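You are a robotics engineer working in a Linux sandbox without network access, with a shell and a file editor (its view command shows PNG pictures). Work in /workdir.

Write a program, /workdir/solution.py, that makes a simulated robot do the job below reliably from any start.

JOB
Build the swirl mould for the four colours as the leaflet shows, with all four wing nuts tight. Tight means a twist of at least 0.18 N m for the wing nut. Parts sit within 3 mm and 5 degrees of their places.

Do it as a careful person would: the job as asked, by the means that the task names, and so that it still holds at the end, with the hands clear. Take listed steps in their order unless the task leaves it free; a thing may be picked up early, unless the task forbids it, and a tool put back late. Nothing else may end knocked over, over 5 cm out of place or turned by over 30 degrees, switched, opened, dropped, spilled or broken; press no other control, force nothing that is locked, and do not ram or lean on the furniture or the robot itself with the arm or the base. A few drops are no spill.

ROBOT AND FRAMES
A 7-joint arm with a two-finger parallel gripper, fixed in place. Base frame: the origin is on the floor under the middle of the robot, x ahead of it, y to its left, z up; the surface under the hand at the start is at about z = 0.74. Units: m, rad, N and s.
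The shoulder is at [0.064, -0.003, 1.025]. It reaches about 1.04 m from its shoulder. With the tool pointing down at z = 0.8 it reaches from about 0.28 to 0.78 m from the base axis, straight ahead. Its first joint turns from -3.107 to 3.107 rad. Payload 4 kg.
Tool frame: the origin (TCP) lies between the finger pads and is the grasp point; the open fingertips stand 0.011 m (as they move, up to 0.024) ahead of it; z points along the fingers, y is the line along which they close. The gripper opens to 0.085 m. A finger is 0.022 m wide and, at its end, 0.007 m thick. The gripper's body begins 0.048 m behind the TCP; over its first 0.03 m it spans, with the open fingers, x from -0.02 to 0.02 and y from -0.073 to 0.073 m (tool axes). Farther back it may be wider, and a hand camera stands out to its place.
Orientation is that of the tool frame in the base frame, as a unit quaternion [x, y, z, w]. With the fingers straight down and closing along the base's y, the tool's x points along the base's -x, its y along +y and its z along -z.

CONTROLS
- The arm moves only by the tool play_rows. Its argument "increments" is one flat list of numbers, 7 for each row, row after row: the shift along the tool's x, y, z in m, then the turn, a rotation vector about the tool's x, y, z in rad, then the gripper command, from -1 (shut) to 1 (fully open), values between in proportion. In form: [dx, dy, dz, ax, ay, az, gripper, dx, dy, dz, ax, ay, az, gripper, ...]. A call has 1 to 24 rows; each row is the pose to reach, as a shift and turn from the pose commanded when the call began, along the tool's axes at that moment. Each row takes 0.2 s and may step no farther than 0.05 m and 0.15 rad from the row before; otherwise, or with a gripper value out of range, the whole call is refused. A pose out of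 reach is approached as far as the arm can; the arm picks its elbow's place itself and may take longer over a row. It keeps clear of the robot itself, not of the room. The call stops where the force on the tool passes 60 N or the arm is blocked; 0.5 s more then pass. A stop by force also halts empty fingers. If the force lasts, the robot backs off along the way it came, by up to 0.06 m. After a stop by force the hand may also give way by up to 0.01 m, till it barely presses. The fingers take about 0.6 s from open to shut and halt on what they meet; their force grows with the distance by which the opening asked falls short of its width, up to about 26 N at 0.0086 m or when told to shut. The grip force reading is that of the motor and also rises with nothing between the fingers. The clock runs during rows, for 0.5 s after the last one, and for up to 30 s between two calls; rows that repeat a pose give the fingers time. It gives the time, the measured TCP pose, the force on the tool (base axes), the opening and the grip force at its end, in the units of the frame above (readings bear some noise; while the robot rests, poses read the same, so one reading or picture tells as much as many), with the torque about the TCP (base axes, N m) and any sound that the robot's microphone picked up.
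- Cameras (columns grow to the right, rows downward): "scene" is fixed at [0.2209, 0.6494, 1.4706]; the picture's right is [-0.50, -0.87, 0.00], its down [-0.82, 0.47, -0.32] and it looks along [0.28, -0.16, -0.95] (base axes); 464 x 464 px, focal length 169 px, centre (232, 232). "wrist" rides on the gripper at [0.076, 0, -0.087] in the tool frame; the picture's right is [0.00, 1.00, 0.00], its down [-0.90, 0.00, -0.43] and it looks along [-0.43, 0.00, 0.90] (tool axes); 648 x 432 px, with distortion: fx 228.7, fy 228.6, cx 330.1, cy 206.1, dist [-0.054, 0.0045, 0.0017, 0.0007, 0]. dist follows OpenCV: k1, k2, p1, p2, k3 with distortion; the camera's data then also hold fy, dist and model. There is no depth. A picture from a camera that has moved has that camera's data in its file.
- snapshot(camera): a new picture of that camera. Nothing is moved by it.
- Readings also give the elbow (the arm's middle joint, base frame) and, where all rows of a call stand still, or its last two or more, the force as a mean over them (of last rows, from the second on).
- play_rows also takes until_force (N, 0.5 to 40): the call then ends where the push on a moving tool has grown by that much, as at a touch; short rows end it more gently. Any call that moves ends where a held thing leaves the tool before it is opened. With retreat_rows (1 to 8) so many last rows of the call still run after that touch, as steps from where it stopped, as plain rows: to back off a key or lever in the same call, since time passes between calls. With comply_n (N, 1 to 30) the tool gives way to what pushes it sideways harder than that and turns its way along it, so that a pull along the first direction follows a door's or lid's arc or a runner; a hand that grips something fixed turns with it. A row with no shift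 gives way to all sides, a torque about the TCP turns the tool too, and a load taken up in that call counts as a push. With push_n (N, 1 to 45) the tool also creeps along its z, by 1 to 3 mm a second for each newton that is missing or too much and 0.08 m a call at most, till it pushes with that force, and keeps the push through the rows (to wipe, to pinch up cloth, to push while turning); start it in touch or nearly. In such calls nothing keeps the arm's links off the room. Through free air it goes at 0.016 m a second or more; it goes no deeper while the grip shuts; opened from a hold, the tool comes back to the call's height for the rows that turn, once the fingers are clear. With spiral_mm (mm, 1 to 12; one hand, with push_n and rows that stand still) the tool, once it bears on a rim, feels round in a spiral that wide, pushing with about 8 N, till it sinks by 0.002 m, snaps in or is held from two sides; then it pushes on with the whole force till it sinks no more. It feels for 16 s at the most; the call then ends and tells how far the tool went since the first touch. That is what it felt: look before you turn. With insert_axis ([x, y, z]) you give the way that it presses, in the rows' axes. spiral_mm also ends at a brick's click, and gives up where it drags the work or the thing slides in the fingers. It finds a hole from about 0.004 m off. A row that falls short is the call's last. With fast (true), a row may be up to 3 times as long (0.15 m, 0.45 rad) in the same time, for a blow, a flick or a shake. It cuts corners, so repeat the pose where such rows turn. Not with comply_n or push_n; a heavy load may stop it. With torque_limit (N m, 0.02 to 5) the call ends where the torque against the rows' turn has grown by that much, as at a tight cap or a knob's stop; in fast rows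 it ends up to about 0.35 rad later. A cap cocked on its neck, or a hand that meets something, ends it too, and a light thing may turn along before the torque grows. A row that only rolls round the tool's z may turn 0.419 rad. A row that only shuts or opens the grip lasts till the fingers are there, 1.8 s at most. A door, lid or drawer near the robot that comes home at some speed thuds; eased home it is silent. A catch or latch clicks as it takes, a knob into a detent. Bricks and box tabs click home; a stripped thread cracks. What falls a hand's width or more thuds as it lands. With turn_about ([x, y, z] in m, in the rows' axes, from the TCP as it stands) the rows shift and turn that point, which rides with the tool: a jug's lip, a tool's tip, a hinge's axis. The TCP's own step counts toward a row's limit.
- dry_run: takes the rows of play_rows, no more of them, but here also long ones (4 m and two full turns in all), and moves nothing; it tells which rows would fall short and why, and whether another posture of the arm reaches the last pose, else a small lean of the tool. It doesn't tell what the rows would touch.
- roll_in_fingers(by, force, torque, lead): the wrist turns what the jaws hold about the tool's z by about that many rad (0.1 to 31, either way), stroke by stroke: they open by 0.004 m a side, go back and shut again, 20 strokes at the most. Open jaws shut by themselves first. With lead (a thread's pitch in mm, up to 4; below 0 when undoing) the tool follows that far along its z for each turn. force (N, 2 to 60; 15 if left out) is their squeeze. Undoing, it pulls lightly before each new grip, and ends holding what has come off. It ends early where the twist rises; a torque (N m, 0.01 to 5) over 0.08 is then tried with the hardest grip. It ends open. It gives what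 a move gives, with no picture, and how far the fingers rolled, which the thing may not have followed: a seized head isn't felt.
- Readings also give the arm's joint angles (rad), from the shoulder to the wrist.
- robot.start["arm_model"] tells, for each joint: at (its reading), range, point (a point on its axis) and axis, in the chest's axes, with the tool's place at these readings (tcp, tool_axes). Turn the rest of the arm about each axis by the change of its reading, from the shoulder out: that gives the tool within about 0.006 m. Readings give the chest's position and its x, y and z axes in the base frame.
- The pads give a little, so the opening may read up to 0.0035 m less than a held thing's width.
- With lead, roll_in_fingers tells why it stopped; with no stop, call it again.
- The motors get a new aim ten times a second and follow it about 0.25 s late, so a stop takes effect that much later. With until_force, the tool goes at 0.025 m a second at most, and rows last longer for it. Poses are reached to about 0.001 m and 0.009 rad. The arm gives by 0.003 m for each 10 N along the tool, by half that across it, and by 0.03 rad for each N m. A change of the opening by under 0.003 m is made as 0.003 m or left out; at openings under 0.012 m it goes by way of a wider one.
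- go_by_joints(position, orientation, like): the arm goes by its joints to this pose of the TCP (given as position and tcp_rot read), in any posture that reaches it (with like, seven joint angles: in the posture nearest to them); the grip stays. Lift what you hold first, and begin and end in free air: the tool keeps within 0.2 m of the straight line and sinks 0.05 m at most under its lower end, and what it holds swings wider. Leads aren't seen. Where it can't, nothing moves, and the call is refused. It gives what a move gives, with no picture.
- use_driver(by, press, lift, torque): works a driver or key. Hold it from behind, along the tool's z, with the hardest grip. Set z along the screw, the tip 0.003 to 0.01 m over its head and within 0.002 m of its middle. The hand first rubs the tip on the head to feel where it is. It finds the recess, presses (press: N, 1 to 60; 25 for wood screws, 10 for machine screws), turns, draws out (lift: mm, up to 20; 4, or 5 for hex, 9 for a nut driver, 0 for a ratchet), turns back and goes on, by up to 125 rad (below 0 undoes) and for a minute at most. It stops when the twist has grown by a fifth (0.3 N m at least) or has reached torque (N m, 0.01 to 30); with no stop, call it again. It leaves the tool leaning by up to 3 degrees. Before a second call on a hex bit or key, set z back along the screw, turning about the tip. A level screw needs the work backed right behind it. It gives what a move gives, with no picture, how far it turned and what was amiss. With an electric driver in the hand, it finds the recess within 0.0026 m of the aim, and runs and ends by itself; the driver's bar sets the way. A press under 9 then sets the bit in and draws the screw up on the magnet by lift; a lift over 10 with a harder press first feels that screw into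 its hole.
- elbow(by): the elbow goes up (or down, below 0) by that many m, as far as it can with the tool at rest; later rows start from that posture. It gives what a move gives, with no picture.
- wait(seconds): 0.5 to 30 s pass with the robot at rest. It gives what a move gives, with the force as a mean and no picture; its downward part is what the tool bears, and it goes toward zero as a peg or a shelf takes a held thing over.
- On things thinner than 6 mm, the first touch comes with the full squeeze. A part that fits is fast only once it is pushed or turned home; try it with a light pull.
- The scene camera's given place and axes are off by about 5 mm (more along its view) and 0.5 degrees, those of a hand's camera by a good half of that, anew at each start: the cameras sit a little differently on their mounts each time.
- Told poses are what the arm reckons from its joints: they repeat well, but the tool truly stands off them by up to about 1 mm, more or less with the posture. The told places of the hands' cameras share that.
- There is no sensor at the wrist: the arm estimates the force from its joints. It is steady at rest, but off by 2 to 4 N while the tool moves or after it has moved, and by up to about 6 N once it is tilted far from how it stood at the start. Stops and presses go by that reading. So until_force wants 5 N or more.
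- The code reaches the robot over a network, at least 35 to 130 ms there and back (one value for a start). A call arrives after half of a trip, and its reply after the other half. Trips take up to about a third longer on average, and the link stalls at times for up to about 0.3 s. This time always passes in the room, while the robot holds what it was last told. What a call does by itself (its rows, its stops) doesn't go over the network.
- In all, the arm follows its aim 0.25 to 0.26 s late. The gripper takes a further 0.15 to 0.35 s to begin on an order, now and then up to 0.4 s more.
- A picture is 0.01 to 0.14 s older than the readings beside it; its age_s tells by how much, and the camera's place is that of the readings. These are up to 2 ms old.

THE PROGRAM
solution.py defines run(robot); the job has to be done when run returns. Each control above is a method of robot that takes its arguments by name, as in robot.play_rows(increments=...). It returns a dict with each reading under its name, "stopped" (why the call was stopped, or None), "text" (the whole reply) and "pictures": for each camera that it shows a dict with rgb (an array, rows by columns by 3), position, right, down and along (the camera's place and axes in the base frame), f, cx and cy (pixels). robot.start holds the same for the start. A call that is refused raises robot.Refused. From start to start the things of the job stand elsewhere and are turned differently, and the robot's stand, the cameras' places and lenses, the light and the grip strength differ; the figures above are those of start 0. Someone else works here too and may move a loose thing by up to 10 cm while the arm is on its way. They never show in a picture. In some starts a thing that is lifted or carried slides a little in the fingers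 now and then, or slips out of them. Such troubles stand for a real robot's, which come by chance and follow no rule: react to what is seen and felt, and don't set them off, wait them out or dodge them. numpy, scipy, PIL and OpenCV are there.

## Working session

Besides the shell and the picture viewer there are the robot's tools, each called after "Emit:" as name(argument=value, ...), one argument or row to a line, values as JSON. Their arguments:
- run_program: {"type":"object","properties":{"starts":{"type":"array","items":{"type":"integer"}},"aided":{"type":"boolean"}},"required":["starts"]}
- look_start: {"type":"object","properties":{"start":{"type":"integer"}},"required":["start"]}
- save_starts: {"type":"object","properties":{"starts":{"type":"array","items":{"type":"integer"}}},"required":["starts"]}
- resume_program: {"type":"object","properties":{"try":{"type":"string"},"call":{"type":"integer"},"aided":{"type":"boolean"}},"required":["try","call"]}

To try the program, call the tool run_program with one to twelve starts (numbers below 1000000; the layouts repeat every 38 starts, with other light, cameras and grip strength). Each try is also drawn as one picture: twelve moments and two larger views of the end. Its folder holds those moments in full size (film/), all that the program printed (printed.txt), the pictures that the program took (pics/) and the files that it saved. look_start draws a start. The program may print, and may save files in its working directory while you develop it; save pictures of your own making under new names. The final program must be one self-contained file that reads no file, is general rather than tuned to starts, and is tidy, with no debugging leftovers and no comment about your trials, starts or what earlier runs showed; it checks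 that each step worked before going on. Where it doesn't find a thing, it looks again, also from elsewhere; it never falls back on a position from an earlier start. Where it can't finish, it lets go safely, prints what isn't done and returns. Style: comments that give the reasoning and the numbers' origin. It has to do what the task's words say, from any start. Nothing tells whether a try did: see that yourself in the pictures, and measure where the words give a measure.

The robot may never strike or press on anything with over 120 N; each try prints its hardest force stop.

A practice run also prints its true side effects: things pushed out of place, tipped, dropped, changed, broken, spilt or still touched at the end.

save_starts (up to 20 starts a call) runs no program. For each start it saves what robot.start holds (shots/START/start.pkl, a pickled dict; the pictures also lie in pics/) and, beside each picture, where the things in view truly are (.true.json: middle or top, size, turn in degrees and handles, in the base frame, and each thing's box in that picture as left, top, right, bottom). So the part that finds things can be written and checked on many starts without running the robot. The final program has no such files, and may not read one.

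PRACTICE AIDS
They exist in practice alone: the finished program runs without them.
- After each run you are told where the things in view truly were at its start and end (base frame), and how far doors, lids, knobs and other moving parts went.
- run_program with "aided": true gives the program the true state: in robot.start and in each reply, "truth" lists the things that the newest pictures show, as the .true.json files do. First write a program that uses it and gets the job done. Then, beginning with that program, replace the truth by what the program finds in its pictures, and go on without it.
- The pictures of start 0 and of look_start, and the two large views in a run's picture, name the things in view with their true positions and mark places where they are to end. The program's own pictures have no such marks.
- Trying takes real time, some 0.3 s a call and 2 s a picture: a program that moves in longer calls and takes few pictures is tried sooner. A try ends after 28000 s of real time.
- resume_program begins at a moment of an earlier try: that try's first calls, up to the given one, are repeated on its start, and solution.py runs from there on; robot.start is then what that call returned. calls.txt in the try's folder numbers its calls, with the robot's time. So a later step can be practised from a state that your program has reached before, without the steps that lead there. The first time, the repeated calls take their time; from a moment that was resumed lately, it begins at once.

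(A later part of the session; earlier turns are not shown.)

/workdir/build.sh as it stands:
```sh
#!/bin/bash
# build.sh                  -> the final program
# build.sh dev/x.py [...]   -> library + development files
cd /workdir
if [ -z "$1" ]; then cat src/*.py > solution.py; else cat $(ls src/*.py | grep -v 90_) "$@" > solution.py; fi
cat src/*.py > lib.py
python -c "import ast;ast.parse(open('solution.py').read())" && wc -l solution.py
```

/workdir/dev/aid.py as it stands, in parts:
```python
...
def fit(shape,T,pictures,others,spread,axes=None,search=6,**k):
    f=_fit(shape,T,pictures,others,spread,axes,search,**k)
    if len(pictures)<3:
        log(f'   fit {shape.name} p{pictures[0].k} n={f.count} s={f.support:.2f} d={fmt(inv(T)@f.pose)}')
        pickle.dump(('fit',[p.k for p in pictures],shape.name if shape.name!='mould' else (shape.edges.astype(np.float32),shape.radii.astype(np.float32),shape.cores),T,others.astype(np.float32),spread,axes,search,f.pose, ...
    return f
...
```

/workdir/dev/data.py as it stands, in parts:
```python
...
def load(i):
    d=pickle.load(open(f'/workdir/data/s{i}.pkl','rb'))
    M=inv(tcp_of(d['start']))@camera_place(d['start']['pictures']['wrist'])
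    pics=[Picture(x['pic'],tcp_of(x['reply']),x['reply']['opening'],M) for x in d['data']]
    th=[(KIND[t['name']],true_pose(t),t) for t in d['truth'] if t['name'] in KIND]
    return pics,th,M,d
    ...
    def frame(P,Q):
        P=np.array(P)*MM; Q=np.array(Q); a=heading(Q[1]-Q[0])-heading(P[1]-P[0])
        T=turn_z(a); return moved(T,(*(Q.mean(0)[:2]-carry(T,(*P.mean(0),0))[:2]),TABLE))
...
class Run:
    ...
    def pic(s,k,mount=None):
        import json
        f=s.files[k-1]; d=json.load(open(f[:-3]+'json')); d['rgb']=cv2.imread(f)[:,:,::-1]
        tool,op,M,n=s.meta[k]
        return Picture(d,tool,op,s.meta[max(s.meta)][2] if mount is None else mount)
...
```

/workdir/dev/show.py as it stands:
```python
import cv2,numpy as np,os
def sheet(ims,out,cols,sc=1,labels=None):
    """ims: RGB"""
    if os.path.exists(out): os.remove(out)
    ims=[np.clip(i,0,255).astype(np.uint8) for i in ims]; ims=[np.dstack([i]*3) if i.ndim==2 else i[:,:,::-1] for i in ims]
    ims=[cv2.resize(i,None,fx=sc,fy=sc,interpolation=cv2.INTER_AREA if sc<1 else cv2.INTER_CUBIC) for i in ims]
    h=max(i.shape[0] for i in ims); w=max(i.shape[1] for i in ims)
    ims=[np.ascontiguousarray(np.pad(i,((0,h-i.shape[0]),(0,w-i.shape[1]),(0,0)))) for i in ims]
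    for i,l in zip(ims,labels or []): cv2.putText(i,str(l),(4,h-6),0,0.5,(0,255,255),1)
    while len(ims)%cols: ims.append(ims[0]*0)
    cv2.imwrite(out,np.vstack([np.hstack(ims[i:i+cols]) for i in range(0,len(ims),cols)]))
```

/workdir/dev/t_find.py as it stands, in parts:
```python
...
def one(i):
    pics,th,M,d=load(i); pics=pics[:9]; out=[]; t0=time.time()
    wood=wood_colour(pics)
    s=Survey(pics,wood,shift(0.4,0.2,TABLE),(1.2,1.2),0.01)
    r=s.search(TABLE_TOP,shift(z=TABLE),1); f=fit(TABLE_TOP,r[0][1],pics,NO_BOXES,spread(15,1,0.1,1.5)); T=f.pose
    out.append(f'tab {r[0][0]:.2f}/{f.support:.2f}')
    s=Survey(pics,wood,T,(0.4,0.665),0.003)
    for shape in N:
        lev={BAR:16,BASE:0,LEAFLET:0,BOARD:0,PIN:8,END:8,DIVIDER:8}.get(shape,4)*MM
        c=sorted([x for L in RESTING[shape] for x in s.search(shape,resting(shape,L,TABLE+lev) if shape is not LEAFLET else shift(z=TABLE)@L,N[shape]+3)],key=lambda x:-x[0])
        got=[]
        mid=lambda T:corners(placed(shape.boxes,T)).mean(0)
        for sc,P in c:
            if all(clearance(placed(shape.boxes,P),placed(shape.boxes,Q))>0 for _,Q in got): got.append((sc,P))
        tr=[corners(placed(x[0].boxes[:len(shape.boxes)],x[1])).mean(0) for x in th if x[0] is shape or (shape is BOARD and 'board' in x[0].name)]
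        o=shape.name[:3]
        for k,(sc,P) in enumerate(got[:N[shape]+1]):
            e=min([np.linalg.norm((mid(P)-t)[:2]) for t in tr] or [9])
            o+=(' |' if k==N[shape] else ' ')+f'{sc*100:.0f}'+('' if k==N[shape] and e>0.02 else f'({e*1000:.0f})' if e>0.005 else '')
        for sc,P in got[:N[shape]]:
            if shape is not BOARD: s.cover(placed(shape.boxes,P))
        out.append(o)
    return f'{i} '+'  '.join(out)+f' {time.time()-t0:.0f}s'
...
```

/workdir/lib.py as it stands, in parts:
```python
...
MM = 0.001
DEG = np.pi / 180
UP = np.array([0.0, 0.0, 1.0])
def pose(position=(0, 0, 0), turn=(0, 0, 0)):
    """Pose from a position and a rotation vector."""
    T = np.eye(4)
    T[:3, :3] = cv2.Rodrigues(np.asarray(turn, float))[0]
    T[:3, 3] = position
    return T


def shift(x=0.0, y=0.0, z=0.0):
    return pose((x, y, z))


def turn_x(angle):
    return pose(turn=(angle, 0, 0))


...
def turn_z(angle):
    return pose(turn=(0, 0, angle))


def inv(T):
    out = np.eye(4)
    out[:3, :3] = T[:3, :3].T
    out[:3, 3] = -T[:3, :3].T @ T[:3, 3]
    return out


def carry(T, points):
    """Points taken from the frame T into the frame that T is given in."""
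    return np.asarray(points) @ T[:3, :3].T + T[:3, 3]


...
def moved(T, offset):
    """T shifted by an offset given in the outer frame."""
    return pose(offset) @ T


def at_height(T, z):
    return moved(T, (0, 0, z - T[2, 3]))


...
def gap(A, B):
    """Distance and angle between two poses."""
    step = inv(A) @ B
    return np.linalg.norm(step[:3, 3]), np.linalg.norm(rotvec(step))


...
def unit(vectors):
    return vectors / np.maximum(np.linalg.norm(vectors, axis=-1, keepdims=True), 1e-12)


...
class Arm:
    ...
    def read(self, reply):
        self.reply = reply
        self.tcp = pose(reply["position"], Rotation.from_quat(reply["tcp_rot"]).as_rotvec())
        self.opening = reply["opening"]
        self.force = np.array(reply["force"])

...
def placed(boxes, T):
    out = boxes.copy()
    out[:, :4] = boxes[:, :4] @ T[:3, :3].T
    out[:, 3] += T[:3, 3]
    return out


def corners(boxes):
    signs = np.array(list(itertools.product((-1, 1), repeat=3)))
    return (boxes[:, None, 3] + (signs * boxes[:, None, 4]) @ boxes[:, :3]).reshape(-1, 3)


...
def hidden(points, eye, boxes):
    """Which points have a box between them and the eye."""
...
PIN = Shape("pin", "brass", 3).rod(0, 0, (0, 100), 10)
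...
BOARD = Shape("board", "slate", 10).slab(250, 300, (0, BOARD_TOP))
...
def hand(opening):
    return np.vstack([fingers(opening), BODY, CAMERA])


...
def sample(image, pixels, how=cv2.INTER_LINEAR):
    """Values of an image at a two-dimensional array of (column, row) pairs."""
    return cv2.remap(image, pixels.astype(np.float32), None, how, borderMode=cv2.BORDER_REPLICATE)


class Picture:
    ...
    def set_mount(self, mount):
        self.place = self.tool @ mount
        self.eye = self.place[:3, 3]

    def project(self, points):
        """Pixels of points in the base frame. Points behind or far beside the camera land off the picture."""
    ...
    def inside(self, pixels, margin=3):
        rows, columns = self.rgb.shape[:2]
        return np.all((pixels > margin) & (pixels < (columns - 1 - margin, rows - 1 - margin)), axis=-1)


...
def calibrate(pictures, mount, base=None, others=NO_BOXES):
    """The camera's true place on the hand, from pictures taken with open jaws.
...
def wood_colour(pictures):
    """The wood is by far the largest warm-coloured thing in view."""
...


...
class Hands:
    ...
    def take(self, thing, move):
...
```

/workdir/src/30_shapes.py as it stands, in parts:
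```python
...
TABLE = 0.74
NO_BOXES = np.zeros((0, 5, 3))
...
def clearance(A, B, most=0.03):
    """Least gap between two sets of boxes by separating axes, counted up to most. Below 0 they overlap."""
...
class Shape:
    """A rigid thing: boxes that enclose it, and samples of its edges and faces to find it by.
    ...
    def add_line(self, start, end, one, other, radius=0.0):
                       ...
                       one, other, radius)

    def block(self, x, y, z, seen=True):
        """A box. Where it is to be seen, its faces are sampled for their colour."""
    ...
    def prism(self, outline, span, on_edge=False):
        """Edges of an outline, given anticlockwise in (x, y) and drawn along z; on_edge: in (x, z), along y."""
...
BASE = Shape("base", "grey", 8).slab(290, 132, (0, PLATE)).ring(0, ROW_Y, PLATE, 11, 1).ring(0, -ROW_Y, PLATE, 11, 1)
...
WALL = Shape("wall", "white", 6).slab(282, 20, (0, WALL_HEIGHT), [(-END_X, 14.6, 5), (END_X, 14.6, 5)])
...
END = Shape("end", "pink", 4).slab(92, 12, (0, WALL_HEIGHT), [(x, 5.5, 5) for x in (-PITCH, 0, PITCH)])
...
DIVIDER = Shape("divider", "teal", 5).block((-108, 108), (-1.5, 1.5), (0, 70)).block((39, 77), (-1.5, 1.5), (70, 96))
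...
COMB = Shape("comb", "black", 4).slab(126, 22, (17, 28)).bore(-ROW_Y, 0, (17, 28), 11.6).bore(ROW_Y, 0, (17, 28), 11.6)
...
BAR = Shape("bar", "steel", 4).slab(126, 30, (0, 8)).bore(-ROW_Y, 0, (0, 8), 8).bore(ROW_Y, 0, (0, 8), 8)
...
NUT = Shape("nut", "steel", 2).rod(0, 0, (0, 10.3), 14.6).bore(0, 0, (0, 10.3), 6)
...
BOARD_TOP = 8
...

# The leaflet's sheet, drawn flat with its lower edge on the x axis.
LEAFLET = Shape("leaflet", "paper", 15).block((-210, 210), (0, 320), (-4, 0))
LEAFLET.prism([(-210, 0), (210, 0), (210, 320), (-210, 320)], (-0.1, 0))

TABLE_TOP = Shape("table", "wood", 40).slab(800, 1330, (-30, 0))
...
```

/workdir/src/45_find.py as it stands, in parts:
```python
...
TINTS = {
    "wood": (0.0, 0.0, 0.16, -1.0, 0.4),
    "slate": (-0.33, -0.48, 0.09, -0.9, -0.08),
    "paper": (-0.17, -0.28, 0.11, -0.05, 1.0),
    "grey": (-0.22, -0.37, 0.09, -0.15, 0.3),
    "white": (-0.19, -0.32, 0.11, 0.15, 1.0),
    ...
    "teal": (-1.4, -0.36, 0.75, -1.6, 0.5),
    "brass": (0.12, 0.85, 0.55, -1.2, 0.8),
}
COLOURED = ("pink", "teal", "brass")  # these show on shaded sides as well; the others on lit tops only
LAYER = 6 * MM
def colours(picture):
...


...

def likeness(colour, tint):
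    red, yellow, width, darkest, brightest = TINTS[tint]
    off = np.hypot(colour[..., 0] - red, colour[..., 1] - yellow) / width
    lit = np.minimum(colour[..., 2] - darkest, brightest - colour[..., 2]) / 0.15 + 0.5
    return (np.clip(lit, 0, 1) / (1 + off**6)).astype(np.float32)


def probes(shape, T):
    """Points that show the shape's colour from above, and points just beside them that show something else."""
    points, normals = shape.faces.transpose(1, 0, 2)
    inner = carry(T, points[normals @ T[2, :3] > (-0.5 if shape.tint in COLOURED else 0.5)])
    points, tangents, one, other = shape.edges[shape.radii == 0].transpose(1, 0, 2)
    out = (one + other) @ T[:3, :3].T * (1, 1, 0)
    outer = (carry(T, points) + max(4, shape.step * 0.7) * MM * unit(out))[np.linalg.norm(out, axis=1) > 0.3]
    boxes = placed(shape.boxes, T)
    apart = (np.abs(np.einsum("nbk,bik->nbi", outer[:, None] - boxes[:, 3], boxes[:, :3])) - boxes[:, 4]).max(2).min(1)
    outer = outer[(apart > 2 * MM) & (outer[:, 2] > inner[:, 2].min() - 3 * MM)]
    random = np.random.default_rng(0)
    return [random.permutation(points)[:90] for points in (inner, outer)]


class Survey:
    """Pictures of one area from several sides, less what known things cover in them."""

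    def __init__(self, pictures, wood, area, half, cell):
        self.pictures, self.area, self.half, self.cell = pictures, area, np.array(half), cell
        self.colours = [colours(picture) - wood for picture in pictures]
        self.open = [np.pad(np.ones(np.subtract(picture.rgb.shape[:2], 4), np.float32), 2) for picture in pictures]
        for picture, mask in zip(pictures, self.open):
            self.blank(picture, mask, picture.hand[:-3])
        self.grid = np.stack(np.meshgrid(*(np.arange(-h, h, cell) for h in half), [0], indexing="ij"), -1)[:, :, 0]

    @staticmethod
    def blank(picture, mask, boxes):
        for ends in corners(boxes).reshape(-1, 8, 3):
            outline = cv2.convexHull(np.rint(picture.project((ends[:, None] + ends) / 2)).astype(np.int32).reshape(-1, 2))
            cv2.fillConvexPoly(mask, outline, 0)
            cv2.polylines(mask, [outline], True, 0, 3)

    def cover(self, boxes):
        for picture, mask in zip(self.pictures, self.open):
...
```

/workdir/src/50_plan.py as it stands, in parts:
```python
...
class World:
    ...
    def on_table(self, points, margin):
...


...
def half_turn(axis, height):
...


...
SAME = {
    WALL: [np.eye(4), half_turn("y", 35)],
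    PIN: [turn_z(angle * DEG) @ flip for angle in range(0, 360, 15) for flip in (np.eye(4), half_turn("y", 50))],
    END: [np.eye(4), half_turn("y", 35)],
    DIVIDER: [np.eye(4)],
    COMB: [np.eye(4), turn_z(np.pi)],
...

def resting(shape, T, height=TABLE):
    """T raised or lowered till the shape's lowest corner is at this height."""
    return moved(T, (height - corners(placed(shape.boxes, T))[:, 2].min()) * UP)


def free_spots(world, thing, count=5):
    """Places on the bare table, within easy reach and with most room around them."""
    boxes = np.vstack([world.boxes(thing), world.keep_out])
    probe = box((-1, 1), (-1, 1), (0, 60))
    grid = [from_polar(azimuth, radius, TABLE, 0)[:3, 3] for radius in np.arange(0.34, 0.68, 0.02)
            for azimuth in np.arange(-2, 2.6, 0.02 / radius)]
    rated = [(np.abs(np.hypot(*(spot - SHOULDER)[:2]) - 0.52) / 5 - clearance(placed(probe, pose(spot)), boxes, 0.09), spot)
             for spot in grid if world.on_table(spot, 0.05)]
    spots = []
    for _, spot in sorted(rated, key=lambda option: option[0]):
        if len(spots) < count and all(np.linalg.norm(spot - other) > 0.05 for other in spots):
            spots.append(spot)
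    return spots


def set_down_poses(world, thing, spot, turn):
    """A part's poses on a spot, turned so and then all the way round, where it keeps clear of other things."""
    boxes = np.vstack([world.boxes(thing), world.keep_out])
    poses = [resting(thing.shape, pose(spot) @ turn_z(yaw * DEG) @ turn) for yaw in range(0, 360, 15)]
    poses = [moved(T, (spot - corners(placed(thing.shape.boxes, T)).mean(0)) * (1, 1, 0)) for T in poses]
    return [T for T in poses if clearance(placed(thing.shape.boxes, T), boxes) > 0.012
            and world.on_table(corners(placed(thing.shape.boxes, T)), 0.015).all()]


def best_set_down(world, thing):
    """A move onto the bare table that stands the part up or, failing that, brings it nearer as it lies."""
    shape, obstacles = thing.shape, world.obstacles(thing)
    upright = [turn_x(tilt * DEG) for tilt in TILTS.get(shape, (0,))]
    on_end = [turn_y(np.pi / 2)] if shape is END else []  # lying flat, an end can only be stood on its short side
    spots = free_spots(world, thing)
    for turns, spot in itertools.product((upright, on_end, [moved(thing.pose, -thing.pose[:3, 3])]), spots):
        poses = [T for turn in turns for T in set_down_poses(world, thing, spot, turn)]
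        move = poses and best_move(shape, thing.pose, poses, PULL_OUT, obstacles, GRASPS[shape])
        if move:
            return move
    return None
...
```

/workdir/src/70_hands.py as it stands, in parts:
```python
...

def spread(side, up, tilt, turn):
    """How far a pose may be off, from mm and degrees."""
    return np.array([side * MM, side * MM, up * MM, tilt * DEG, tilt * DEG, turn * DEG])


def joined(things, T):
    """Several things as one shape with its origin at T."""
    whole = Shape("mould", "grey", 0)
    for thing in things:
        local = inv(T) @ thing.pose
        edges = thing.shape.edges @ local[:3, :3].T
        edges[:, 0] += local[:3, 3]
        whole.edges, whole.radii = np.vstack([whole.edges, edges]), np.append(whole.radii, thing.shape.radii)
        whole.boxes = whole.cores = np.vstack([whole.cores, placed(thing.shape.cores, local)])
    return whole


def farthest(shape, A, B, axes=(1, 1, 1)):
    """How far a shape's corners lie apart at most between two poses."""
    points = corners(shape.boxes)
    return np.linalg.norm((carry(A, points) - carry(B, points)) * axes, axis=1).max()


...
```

View /workdir/v/a.png

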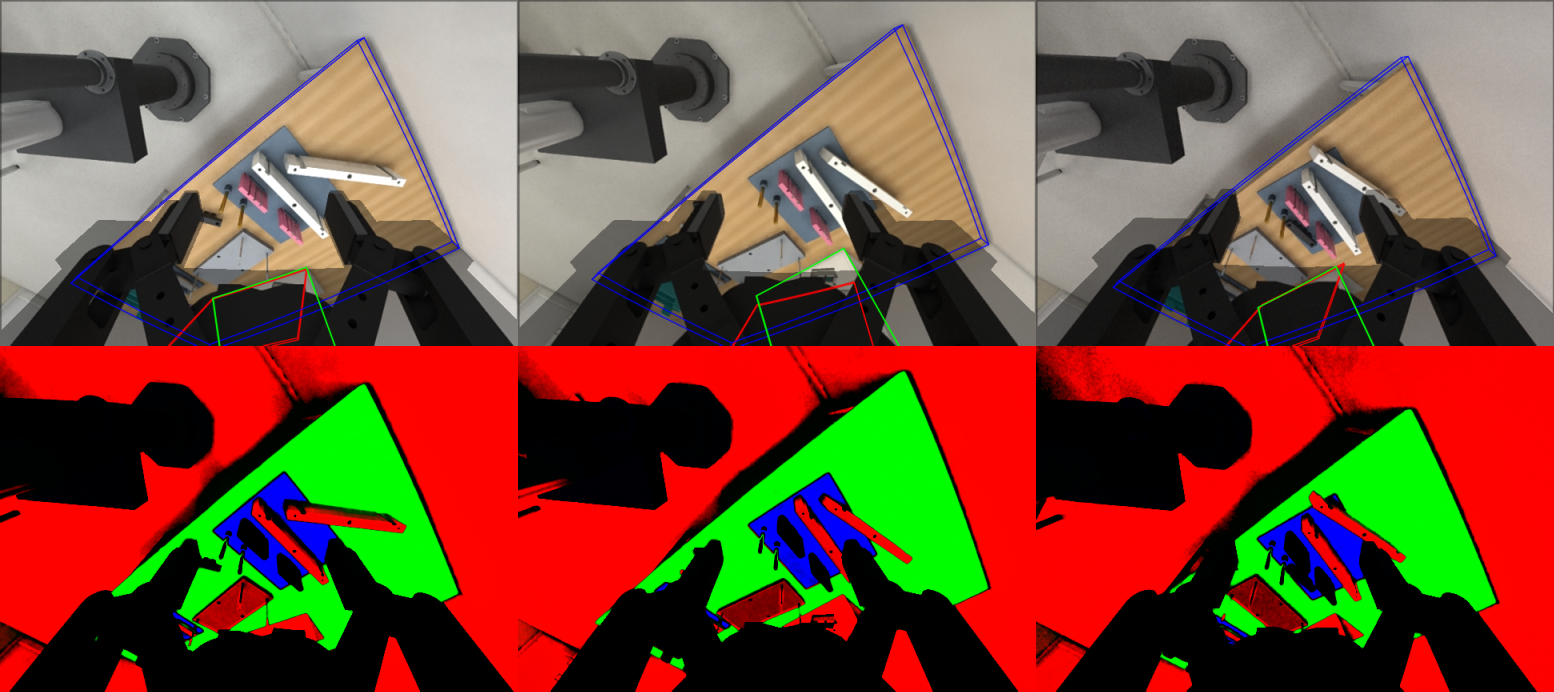

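```bash
cd /workdir && python - <<'E'
s=open('src/45_find.py').read()
i=s.index('def likeness')
s=s[:i]+'''def likeness(colour, tint):
    """How much each pixel looks like a tint, from 0 to 1. "bare" is wood or board, and "edge" is any contrast."""
    if tint == "bare":
        return np.maximum(likeness(colour, "wood"), likeness(colour, "slate"))
    if tint == "edge":
        light = np.exp(colour[..., 2])
        slope = np.hypot(*np.gradient(light)) / (light + 0.25)
        return slope / (slope + 0.06)
    red, yellow, width, darkest, brightest = TINTS[tint]
    off = np.hypot(colour[..., 0] - red, colour[..., 1] - yellow) / width
    lit = np.minimum(colour[..., 2] - darkest, brightest - colour[..., 2]) / 0.15 + 0.5
    return np.clip(lit, 0, 1) / (1 + off**6)


def probes(shape, T):
    """What a shape should show from above, as (tint, points): its colour, its upper edges, and the ground beside it."""
    points, normals = shape.faces.transpose(1, 0, 2)
    inner = carry(T, points[normals @ T[2, :3] > (-0.5 if shape.tint in COLOURED else 0.5)])
    points, _, one, other = (shape.edges[shape.radii == 0] @ T[:3, :3].T).transpose(1, 0, 2)
    points, out = points + T[:3, 3], (one + other) * (1, 1, 0)
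    upper = points[np.maximum(one[:, 2], other[:, 2]) > 0.5]
    outer = (points + max(4, shape.step * 0.7) * MM * unit(out))[np.linalg.norm(out, axis=1) > 0.3]
    boxes = placed(shape.boxes, T)
    apart = (np.abs(np.einsum("nbk,bik->nbi", outer[:, None] - boxes[:, 3], boxes[:, :3])) - boxes[:, 4]).max(2).min(1)
    outer = outer[(apart > 2 * MM) & (outer[:, 2] > inner[:, 2].min() - 3 * MM)]
    ground = {"wood": "paper", "slate": "wood"}.get(shape.tint, "bare")
    random = np.random.default_rng(0)
    return [(tint, random.permutation(points)[:70]) for tint, points in ((shape.tint, inner), ("edge", upper), (ground, outer))]


class Survey:
    """Pictures of one area from several sides, less what known things cover in them."""

    def __init__(self, pictures, wood, area, half, cell):
        self.pictures, self.area, self.half, self.cell = pictures, area, np.array(half), cell
        self.colours = [(colours(picture) - wood).astype(np.float32) for picture in pictures]
        self.open = [np.pad(np.ones(np.subtract(picture.rgb.shape[:2], 4), np.float32), 2) for picture in pictures]
        self.images = {}
        for picture, mask in zip(pictures, self.open):
            self.blank(picture, mask, picture.hand[:-3])
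        grid = np.stack(np.meshgrid(*(np.arange(-h, h, cell) for h in half), [0], indexing="ij"), -1)[:, :, 0]
        self.floor = carry(at_height(area, 0), grid)

    @staticmethod
    def blank(picture, mask, boxes):
        for ends in corners(boxes).reshape(-1, 8, 3):
            outline = cv2.convexHull(np.rint(picture.project((ends[:, None] + ends) / 2)).astype(np.int32).reshape(-1, 2))
            cv2.fillConvexPoly(mask, outline, 0)
            cv2.polylines(mask, [outline], True, 0, 3)

    def cover(self, boxes):
        self.images = {}
        for picture, mask in zip(self.pictures, self.open):
            self.blank(picture, mask, boxes)

    def share(self, tint, points):
        """In what share of the pictures a 2-D array of points shows a tint. Unseen points count as undecided."""
        if tint not in self.images:
            self.images[tint] = [np.dstack([likeness(colour, tint) * mask, mask]) for colour, mask in zip(self.colours, self.open)]
        total = sum(sample(image, picture.project(points)) for picture, image in zip(self.pictures, self.images[tint]))
        return (total[..., 0] + 0.1) / (total[..., 1] + 0.3)

    def score(self, shape, T):
        return np.mean([self.share(tint, points[None]).mean() for tint, points in probes(shape, T)])

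    def search(self, shape, lying, count):
        """The best places for a shape that lies so, over all shifts and turns on the table: (score, pose) pairs."""
        sets = probes(shape, lying)
        points = np.vstack([points for _, points in sets])
        weights = np.hstack([np.full(len(points), 1 / len(points) / len(sets), np.float32) for _, points in sets])
        keys = [(tint, round(z / LAYER)) for tint, points in sets for z in points[:, 2]]
        layers = sorted(set(keys))
        layer = np.array([layers.index(key) for key in keys])
        anchor = np.argmin(np.linalg.norm(sets[0][1] - sets[0][1].mean(0), axis=1))
        centre = points[anchor] * (1, 1, 0)
        size = np.linalg.norm((points - centre)[:, :2], axis=1).max()
        rim = int(size / self.cell) + 2
        volume = np.pad([self.share(tint, self.floor + points[layer == i, 2].mean() * UP) for i, (tint, _) in enumerate(layers)],
                        ((0, 0), (rim, rim), (rim, rim)))
        stride = max(1, round(shape.step * 0.6 * MM / self.cell))
        cells = np.argwhere(cv2.blur(volume[layer[anchor]], (3, 3))[::stride, ::stride] > 0.35) * stride
        yaws = np.linspace(0, 2 * np.pi, max(24, int(6 * size / stride / self.cell)), endpoint=False)
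        scores = np.zeros((len(cells), len(yaws)))
        for i, yaw in enumerate(yaws):
            steps = np.rint(carry(turn_z(yaw), points - centre)[:, :2] / self.cell).astype(int)
            offsets = (layer * volume.shape[1] + steps[:, 0]) * volume.shape[2] + steps[:, 1]
            scores[:, i] = volume.take((cells @ (volume.shape[2], 1))[:, None] + offsets) @ weights
        found = []
        while len(found) < count and scores.max(initial=0) > 0.05:
            best, i = np.unravel_index(scores.argmax(), scores.shape)
            spot = at_height(self.area, 0) @ shift(*((cells[best] - rim) * self.cell - self.half))
            found.append((scores[best, i], spot @ turn_z(yaws[i]) @ pose(-centre) @ lying))
            scores[np.linalg.norm(cells - cells[best], axis=1) * self.cell < 0.02] = 0
        return found
'''
open('src/45_find.py','w').write(s)
E
./build.sh dev/aid.py dev/main1.py; cd dev; sed -i 's/N\[shape\]+3)/N[shape]*3+3)/' t_find.py; OMP_NUM_THREADS=1 python t_find.py 0 2 4 5 7 8 12 14 22 28 34 35
```

```text
1414 solution.py
0 tab 0.51/0.38  lea 61(92) |59  bas 67(5)  wal 67 66(6)  div 59 58 57(5)  end 52 51  pin 52 51 |41(19)  com 65(6)  bar 77 75 |58  boa 66 63  nut 79 64(522) 63(504) 61(271) |61 19s
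2 tab 0.50/0.24  lea 54(26) |52(18)  bas 71  wal 65(7) 63  div 60 59(14) 56  end 52 51  pin 50 45  com 61(5) |45  bar 78 78  boa 64 64  nut 68 66(5) 63(552) 61(558) |60 20s
4 tab 0.51/0.60  lea 58(105) |56  bas 69  wal 69 65 |49  div 60 58 58  end 52 51  pin 54 49 |45  com 62  bar 80 77  boa 69 62  nut 75 72 65 62 |60 15s
5 tab 0.48/0.64  lea 58(188) |57  bas 67  wal 72 60  div 60 57(10) 57(8)  end 52 51  pin 57 55 |44  com 64  bar 76 76  boa 72 67  nut 71 69 65 64 |59 15s
7 tab 0.48/0.64  lea 57(9000) |55  bas 71  wal 68 62(6)  div 60 57(9) 57(21)  end 54(6) 54(6)  pin 57 51 |41  com 64(7)  bar 81(6) 76(6)  boa 67(7) 64(603)  nut 70(5) 65 61 60 |56 16s
8 tab 0.50/0.18  lea 56(179) |55  bas 65(8)  wal 69 65  div 56 54 54  end 51 48(11)  pin 50(6) 48(7) |43  com 59  bar 69 64 |55  boa 65 59  nut 67 61(524) 60(499) 58(554) |58 17s
12 tab 0.51/0.52  lea 55(98) |55  bas 67(6)  wal 65(7) 50(351)  div 57 56 54  end 51(8) 49(7)  pin 54  com 58(6)  bar 71 69  boa 65 59(6)  nut 65(5) 64(6) 63 58(119) |58(10) 18s
14 tab 0.51/0.27  lea 59(189) |56  bas 66  wal 69(6) 64  div 59 58(7) 58(7)  end 54 52 |49(19)  pin 53 52 |43  com 60  bar 75 74  boa 64 61  nut 71 68 65 63 |62 19s
22 tab 0.52/0.61  lea 56(81) |56  bas 70  wal 70 68 |48  div 60 58 57(5) |53(16)  end 54 51  pin 52 47  com 66 |44  bar 80 79  boa 70(620) 67  nut 69 64 62(368) 62(331) |58 18s
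28 tab 0.52/0.45  lea 55(9000) |54  bas 71  wal 68 61 |48  div 59 57(9) 56 |52  end 53 51(13)  pin 56  com 65  bar 76 74 |58  boa 67 65(622)  nut 67 63 60 60(281) |60 18s
34 tab 0.48/0.57  lea 58(141) |56  bas 68  wal 69 62 |50  div 59 57(8) 57 |54  end 52 52  pin 52  com 61  bar 80 80  boa 71 65  nut 70 69 66 64(57) |60 18s
35 tab 0.51/0.30  lea 57(88) |56  bas 68  wal 63(8) 62(5)  div 60 55 55(13)  end 51(6) 51  pin  com 64  bar 77 76  boa 65 65(590)  nut 69(5) 63 61(253) 59(302) |59 19s
```

```bash
cd /workdir/dev; cat > tmp.py <<'E'
from data import *
ims=[]
for i in (12,28,34,35):
    pics,th,M,d=load(i); pics=pics[:9]
    wood=wood_colour(pics)
    P=[x[1] for x in th if x[0] is PIN]; c=(P[0][:3,3]+P[1][:3,3])/2+0.05*UP
    for p in pics:
        u=p.project(c[None])[0]
        if p.inside(u,20) and not hidden(c[None],p.eye,p.hand)[0]:
            col=colours(p)-wood
            cut=lambda im:cv2.getRectSubPix(im.astype(np.float32),(90,90),tuple(u))
            ims.append(np.vstack([cut(p.rgb),np.dstack([cut(likeness(col,'brass'))*255]*3)]))
            q=p.project(carry(P[0],np.c_[np.zeros((5,2)),[0.04,0.06,0.08,0.095,0.1]]))
            print(i,np.round(sample(col,q[None])[0][[0,2,4]],2).tolist())
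sheet(ims,'/workdir/v/a.png',8,2)
E
python tmp.py
```

```text
12 [[-0.10999999940395355, 0.12999999523162842, -1.100000023841858], [0.23999999463558197, 0.8500000238418579, -0.9700000286102295], [0.23000000417232513, 0.9900000095367432, -0.7799999713897705]]
12 [[-0.20000000298023224, 0.05999999865889549, -1.059999942779541], [0.23999999463558197, 0.8299999833106995, -0.8999999761581421], [0.2199999988079071, 0.7400000095367432, -0.5799999833106995]]
12 [[-0.18000000715255737, -0.009999999776482582, -1.1399999856948853], [0.2800000011920929, 0.6399999856948853, -0.9200000166893005], [0.23999999463558197, 0.6200000047683716, -0.6000000238418579]]
12 [[-0.10999999940395355, -0.05000000074505806, -0.8700000047683716], [0.20999999344348907, 0.33000001311302185, -0.6100000143051147], [0.10000000149011612, 0.36000001430511475, -0.4099999964237213]]
12 [[-0.05000000074505806, -0.03999999910593033, -0.23000000417232513], [0.03999999910593033, 0.07000000029802322, -0.17000000178813934], [0.019999999552965164, 0.10999999940395355, -0.07000000029802322]]
28 [[-0.05999999865889549, -0.05999999865889549, -0.6600000262260437], [0.18000000715255737, 0.5799999833106995, -0.46000000834465027], [0.05000000074505806, 0.3799999952316284, -0.23999999463558197]]
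28 [[-0.09000000357627869, 0.009999999776482582, -0.8199999928474426], [0.20999999344348907, 0.6499999761581421, -0.75], [0.05000000074505806, 0.3799999952316284, -0.20999999344348907]]
28 [[-0.07999999821186066, 0.14000000059604645, -0.8299999833106995], [0.33000001311302185, 0.5199999809265137, -0.7900000214576721], [0.009999999776482582, 0.2800000011920929, 0.05000000074505806]]
28 [[0.05999999865889549, 0.49000000953674316, -0.7799999713897705], [0.1899999976158142, 0.550000011920929, -0.44999998807907104], [-0.11999999731779099, 0.20999999344348907, 0.4099999964237213]]
34 [[0.07999999821186066, 0.23000000417232513, -0.6100000143051147], [0.23000000417232513, 1.0, -0.6100000143051147], [0.029999999329447746, 0.6100000143051147, 0.05000000074505806]]
34 [[-0.17000000178813934, -0.07999999821186066, -0.9900000095367432], [0.3499999940395355, 0.6499999761581421, -0.800000011920929], [-0.019999999552965164, 0.38999998569488525, 0.25999999046325684]]
34 [[-0.019999999552965164, 0.1599999964237213, -0.949999988079071], [0.2199999988079071, 0.7099999785423279, -0.7900000214576721], [-0.0, 0.4099999964237213, 0.09000000357627869]]
34 [[0.05000000074505806, 0.3400000035762787, -0.8500000238418579], [-0.11999999731779099, -0.2800000011920929, -1.0299999713897705], [-0.10999999940395355, -0.2800000011920929, -1.059999942779541]]
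35 [[-0.15000000596046448, -0.11999999731779099, -1.0], [0.2199999988079071, 0.41999998688697815, -0.8199999928474426], [0.029999999329447746, 0.30000001192092896, -0.23999999463558197]]
35 [[-0.20000000298023224, -0.28999999165534973, -0.7099999785423279], [0.10000000149011612, 0.20999999344348907, -0.33000001311302185], [-0.029999999329447746, 0.2800000011920929, 0.12999999523162842]]
35 [[-0.07000000029802322, -0.12999999523162842, -0.5799999833106995], [0.05999999865889549, 0.2199999988079071, -0.3799999952316284], [-0.10999999940395355, -0.25, -1.1399999856948853]]
```

View /workdir/v/a.png

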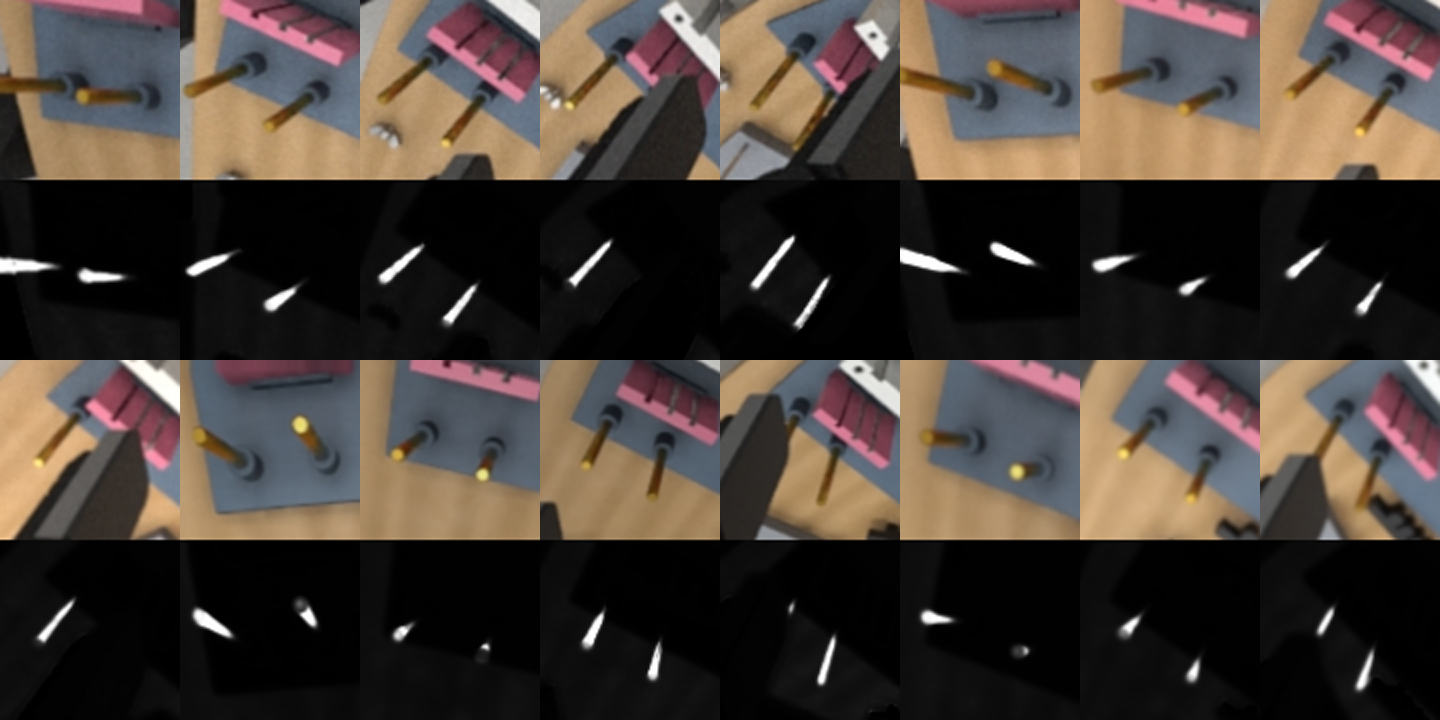

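```bash
cd /workdir && python - <<'E'
s=open('src/45_find.py').read()
s=s.replace('"brass": (0.12, 0.85, 0.55, -1.2, 0.8)','"brass": (0.08, 0.75, 0.55, -1.2, 0.8)')
s=s.replace('inner[:, 2].min() - 3 * MM','inner[:, 2].min() - 10 * MM')
s=s.replace('''        cells = np.argwhere(cv2.blur(volume[layer[anchor]], (3, 3))[::stride, ::stride] > 0.35) * stride
''','''        cells = np.argwhere(volume[np.unique(layer[:len(sets[0][1])])].max(0)[::stride, ::stride] > 0.4) * stride
''')
s=s.replace('''        anchor = np.argmin(np.linalg.norm(sets[0][1] - sets[0][1].mean(0), axis=1))
        centre = points[anchor] * (1, 1, 0)
''','''        centre = points[np.argmin(np.linalg.norm(sets[0][1] - sets[0][1].mean(0), axis=1))] * (1, 1, 0)
''')
s+='''

def resting(shape, T, height=TABLE):
    """T raised or lowered till the shape's lowest corner is at this height."""
    return moved(T, (height - corners(placed(shape.boxes, T))[:, 2].min()) * UP)


def middle(shape, T):
    return carry(T, (corners(shape.boxes).min(0) + corners(shape.boxes).max(0)) / 2)


def about_middle(shape, T, turn):
    """T turned about the shape's middle by a rotation vector in the outer frame."""
    return pose(middle(shape, T), turn) @ pose(-middle(shape, T)) @ T


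def farthest(shape, A, B):
    """How far a shape's corners lie apart at most between two poses."""
    points = corners(shape.boxes)
    return np.linalg.norm(carry(A, points) - carry(B, points), axis=1).max()


def settled(shape, T):
    """Most things lie flat on the table, on a board or on its rails, which are 8 mm apart in height."""
    axis = T[:3, np.argmax(np.abs(T[2, :3]))]
    flat = about_middle(shape, T, np.cross(axis * np.sign(axis[2]), UP))
    level = (flat[2, 3] - resting(shape, flat)[2, 3]) / (BOARD_TOP * MM)
    flat = resting(shape, flat, TABLE + max(0, round(level)) * BOARD_TOP * MM)
    return flat if farthest(shape, T, flat) < 3.5 * MM else T


def spread(side, up, tilt, turn):
    """How far a pose may be off, from mm and degrees."""
    return np.array([side * MM, side * MM, up * MM, tilt * DEG, tilt * DEG, turn * DEG])


def lying(shape, *turns):
    """Poses of a shape, turned about its length by so many degrees, halfway between table and board."""
    return [resting(shape, turn_x(turn * DEG), TABLE + BOARD_TOP * MM / 2) for turn in turns]


# How many there are of each thing and how they may lie. Large ones come first, as they hide the small ones.
Kind = namedtuple("Kind", "count poses spread")
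KINDS = {
    LEAFLET: Kind(1, [shift(z=TABLE + 3 * MM) @ turn_x(55 * DEG)], spread(8, 2, 1, 2)),
    BASE: Kind(1, [shift(z=TABLE)], spread(4, 0.5, 0.1, 1.5)),
    WALL: Kind(2, lying(WALL, 0, 90, -90), spread(4, 4, 1.5, 1.5)),
    DIVIDER: Kind(3, lying(DIVIDER, 0, 90, -90), spread(4, 4, 1.5, 1.5)),
    END: Kind(2, lying(END, 0, 90, -90), spread(4, 4, 2, 4)),
    PIN: Kind(2, lying(PIN, 0, 90), spread(3, 4, 2, 3)),
    COMB: Kind(1, lying(COMB, 0, 90, 180), spread(4, 4, 2, 3)),
    BAR: Kind(2, [shift(z=TABLE + 0.016)] + lying(BAR, 0), spread(4, 4, 2, 3)),
    NUT: Kind(4, lying(NUT, 0, 90, 125), spread(3, 4, 8, 10)),
}
Sighting = namedtuple("Sighting", "merit support pose")


def sightings(survey, shape, count, others, fits_in):
    """Up to so many separate places of a shape, best first. Each is tried both ways round."""
    kind = KINDS[shape]
    guesses = sorted((guess for T in kind.poses for guess in survey.search(shape, T, 3 * count + 3) if fits_in(guess[1])),
                     key=lambda guess: -guess[0])
    found = []
    for _, T in guesses[:3 * count + 2]:
        for turn in (0, np.pi):
            result = fit(shape, about_middle(shape, T, turn * UP), survey.pictures, others, kind.spread)
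            found.append(Sighting(result.support + survey.score(shape, result.pose), result.support, result.pose))
    kept = []
    for new in sorted(found, key=lambda sighting: -sighting.merit):
        if all(clearance(placed(shape.boxes, new.pose), placed(shape.boxes, old.pose)) > -MM for old in kept):
            kept.append(new)
    return kept
'''
open('src/45_find.py','w').write(s)
s=open('src/50_plan.py').read()
i=s.index('def resting'); j=s.index('def free_spots')
open('src/50_plan.py','w').write(s[:i]+s[j:])
s=open('src/70_hands.py').read()
i=s.index('def spread'); j=s.index('def joined'); s=s[:i]+s[j:]
i=s.index('def farthest'); j=s.index('SEEN = '); s=s[:i]+s[j:]
open('src/70_hands.py','w').write(s)
s=open('src/30_shapes.py').read()
s=s.replace('''LEAFLET = Shape("leaflet", "paper", 15).block((-210, 210), (0, 320), (-4, 0))
LEAFLET.prism([(-210, 0), (210, 0), (210, 320), (-210, 320)], (-0.1, 0))''','''LEAFLET = Shape("leaflet", "paper", 10).block((-210, 210), (0, 100), (-4, 0)).block((-210, 210), (100, 320), (-4, 0), seen=False)
for start, end, out in (((-210, 0), (210, 0), (0, -1)), ((210, 0), (210, 100), (1, 0)), ((-210, 0), (-210, 100), (-1, 0))):
    LEAFLET.add_line(np.r_[start, 0.0], np.r_[end, 0.0], np.r_[out, 0.0], UP)''')
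s=s.replace("# The leaflet's sheet, drawn flat with its lower edge on the x axis.","# The leaflet's sheet, drawn flat with its lower edge on the x axis. Only its foot stands out against the table.")
open('src/30_shapes.py','w').write(s)
E
./build.sh dev/aid.py dev/main1.py; cd dev; cat > t_find.py <<'E'
from data import *
import time
SETS=[0,1,2,3,4,5,6,7,8,9,10,11,12,13,14,17,18,19,22,28,31,33,34,35]
def err(shape,P,th):
    best=(9,0)
    for x in th:
        if x[0] is shape:
            opts=[x[1]@S for S in SAME.get(shape,[np.eye(4),turn_z(np.pi)] if shape is BASE else [np.eye(4)])]
            if shape is NUT and abs(x[1][2,2])<0.5: opts+=[T@half_turn('x',10.4) for T in opts]
            best=min(best,(np.linalg.norm(middle(shape,P)-middle(shape,x[1])),min(gap(P,T)[1] for T in opts)))
    return best
def one(i):
    pics,th,M,d=load(i); pics=pics[:9]; out=[]; t0=time.time()
    wood=wood_colour(pics)
    s=Survey(pics,wood,shift(0.4,0.2,TABLE),(1.2,1.2),0.01)
    r=s.search(TABLE_TOP,shift(z=TABLE),1); f=fit(TABLE_TOP,r[0][1],pics,NO_BOXES,spread(15,1,0.1,1.5)); T=f.pose
    s=Survey(pics,wood,T,(0.4,0.665),0.003); w=World(T,np.array([0.4,0.665])); others=NO_BOXES
    for shape,kind in KINDS.items():
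        got=sightings(s,shape,kind.count,others,lambda P:w.on_table(middle(shape,P),0.01))
        o=shape.name[:3]
        for k,g in enumerate(got[:kind.count+1]):
            e,a=err(shape,g.pose,th)
            o+=(' |' if k==kind.count else ' ')+f'{(g.merit-g.support)*100:.0f}+{g.support*100:.0f}'+('' if e>5 or k==kind.count and e>0.02 else f'({e*1000:.0f},{a/DEG:.0f})' if e>0.005 or a>(15 if shape in(NUT,PIN) else 3)*DEG else '')
        for g in got[:kind.count]:
            s.cover(placed(shape.boxes,g.pose)); others=np.vstack([others,placed(shape.boxes,g.pose)])
            if shape is BASE:
                M2=calibrate(pics,M,g.pose)
                for p in pics: p.set_mount(M2)
        out.append(o)
    return f'{i} '+'  '.join(out)+f' {time.time()-t0:.0f}s'
if __name__=='__main__':
    from multiprocessing import Pool
    with Pool(2) as p:
        for o in p.imap(one,[int(a) for a in sys.argv[1:]] or SETS): print(o,flush=True)
E
OMP_NUM_THREADS=1 python t_find.py 0 2 4 5 7 8 12 14 22 28 34 35
```

```text
1470 solution.py
0 lea 75+88 |64+36  bas 71+76  wal 70+95(1,6) 68+89  div 57+76 58+73 55+71  end 55+78 53+78(1,180)  pin 56+79 60+75 |41+36  com 70+75  bar 78+85 77+81  nut 81+77 76+78 75+77 73+72 |36+36(11,11) 22s
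2 lea 73+94  bas 74+83  wal 67+90 69+77(3,3)  div 57+82 56+67 57+63 |47+36  end 53+81 55+78 |48+34(14,1)  pin 56+69 59+65(8,3) |42+21  com 62+73  bar 78+84 74+83  nut 75+79 69+79 71+68 65+73 |55+20 23s
4 lea 71+85  bas 71+76  wal 73+91(1,3) 70+88  div 57+79 56+72 57+63 |50+34(14,180)  end 56+81 55+75  pin 60+74 54+75 |41+40  com 64+77  bar 77+83 76+82  nut 80+81 74+80 73+77 73+75 |36+36(11,38) 22s
5 lea 72+74 |59+21(19,1)  bas 70+67  wal 75+89 70+90  div 57+78 55+67 55+64(1,3) |53+35  end 56+83 55+75 |32+30(14,177)  pin 60+76 58+74(8,2) |50+36  com 65+76  bar 76+83 76+83  nut 75+83 77+76 74+71(3,21) 69+72 21s
7 lea 68+87  bas 72+81(7,0)  wal 71+93 69+92  div 57+86 55+63 57+48(13,1)  end 55+87 56+81  pin 60+74 54+68(5,2) |46+39  com 66+73  bar 77+85 73+87  nut 76+83 69+78 69+78 67+74 |54+31 22s
8 lea 72+91(6,2)  bas 64+54  wal 73+94 74+89(5,8)  div 57+83 56+69 55+65(7,1) |40+27  end 56+75 55+70  pin 63+71(6,6) 57+74 |48+37  com 69+76  bar 77+84(6,2) 74+80  nut 74+82 76+78 65+73 57+42(6,13) |45+41(10,9) 22s
12 lea 71+85(5,2)  bas 66+49  wal 73+82 66+80  div 57+66 55+65 55+60 |44+28  end 54+81 56+79 |50+32  pin 56+70(10,6) 54+59 |43+28  com 64+76  bar 77+90 81+79  nut 72+75 64+82 64+71 64+65 |36+32(15,16) 22s
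14 lea 74+90(5,0)  bas 69+70  wal 73+93 69+87(1,7)  div 57+82 57+69 56+64  end 56+82(1,180) 55+73  pin 60+72 59+70 |46+43  com 61+65  bar 76+81 77+78  nut 78+77 72+83 73+79 69+76(4,21) 21s
22 lea 74+88  bas 71+67  wal 72+90 73+88  div 58+80 58+68 57+69  end 54+83(1,180) 56+78  pin 58+68 57+58 |43+34  com 67+66  bar 78+85 80+80  nut 70+74 70+72 71+69 69+69 |38+41(12,11) 21s
28 lea 74+87  bas 73+76  wal 74+84(1,3) 70+85  div 57+71 55+64 56+61  end 55+79 52+75  pin 56+68 61+57(6,2) |41+27  com 66+53(4,6)  bar 76+81(2,4) 76+78(1,4)  nut 72+76 66+69 69+62 56+13(972,21) |59+8 21s
34 lea 72+90(6,2)  bas 73+86  wal 73+88 69+88  div 56+83 53+61 56+48(11,0) |47+37  end 54+80 55+73  pin 58+76 55+66 |46+42(20,5)  com 63+76  bar 78+86 75+85  nut 73+75 71+75 65+73 65+61(58,49) 20s
35 lea 73+87(7,2) |58+26  bas 70+71  wal 67+85 67+85(1,4)  div 56+69 55+67 54+46  end 52+75 50+67(2,177) |45+29(16,5)  pin 55+61 56+56  com 69+62  bar 74+84(2,3) 75+76(2,4)  nut 76+71 66+66 64+67 65+64(253,3) 21s
```

```bash
cd /workdir/dev; cat > tmp.py <<'E'
from data import *
r=Run('015_start0')
d=pickle.load(open('/workdir/runs/015_start0/state13.pkl','rb'))
ims=[]
for name in ('wall board','divider board'):
    T=[t[1] for t in d['things'] if t[0]==name][0]
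    T=fit(BOARD,T,[r.pic(k) for k in range(1,8)],NO_BOXES,spread(3,0.2,0.1,1)).pose
    X,Y=np.meshgrid(np.arange(-130,130,0.5),np.arange(155,-155,-0.5))
    c=[]
    for k in range(40,max(r.meta)+1):
        p=r.pic(k); P=carry(T,np.dstack([X,Y,0*X+8])*MM); u=p.project(P)
        vis=p.inside(u[::20,::20]).ravel()&~hidden(P[::20,::20].reshape(-1,3),p.eye,p.hand)
        c.append((vis.mean(),k,sample(p.rgb,u)*1.5,np.round(carry(inv(T),p.eye)*1000)))
    c.sort(key=lambda x:-x[0])
    got=[]
    for x in c:
        if len(got)<3 and all(np.linalg.norm(x[3]-y[3])>90 for y in got): got.append(x)
    for x in got:
        print(name,x[0],x[1],x[3]); ims.append(x[2])
sheet(ims,'/workdir/v/a.png',3,0.9)
E
python tmp.py
```

```text
wall board 0.8970223325062034 59 [297. 221. 249.]
wall board 0.7593052109181141 67 [421. 230. 271.]
wall board 0.6129032258064516 72 [179. 114. 286.]
divider board 0.869727047146402 59 [-286.  182.  249.]
divider board 0.7754342431761787 45 [ 64.  16. 256.]
divider board 0.7369727047146402 53 [108. 106. 262.]
```

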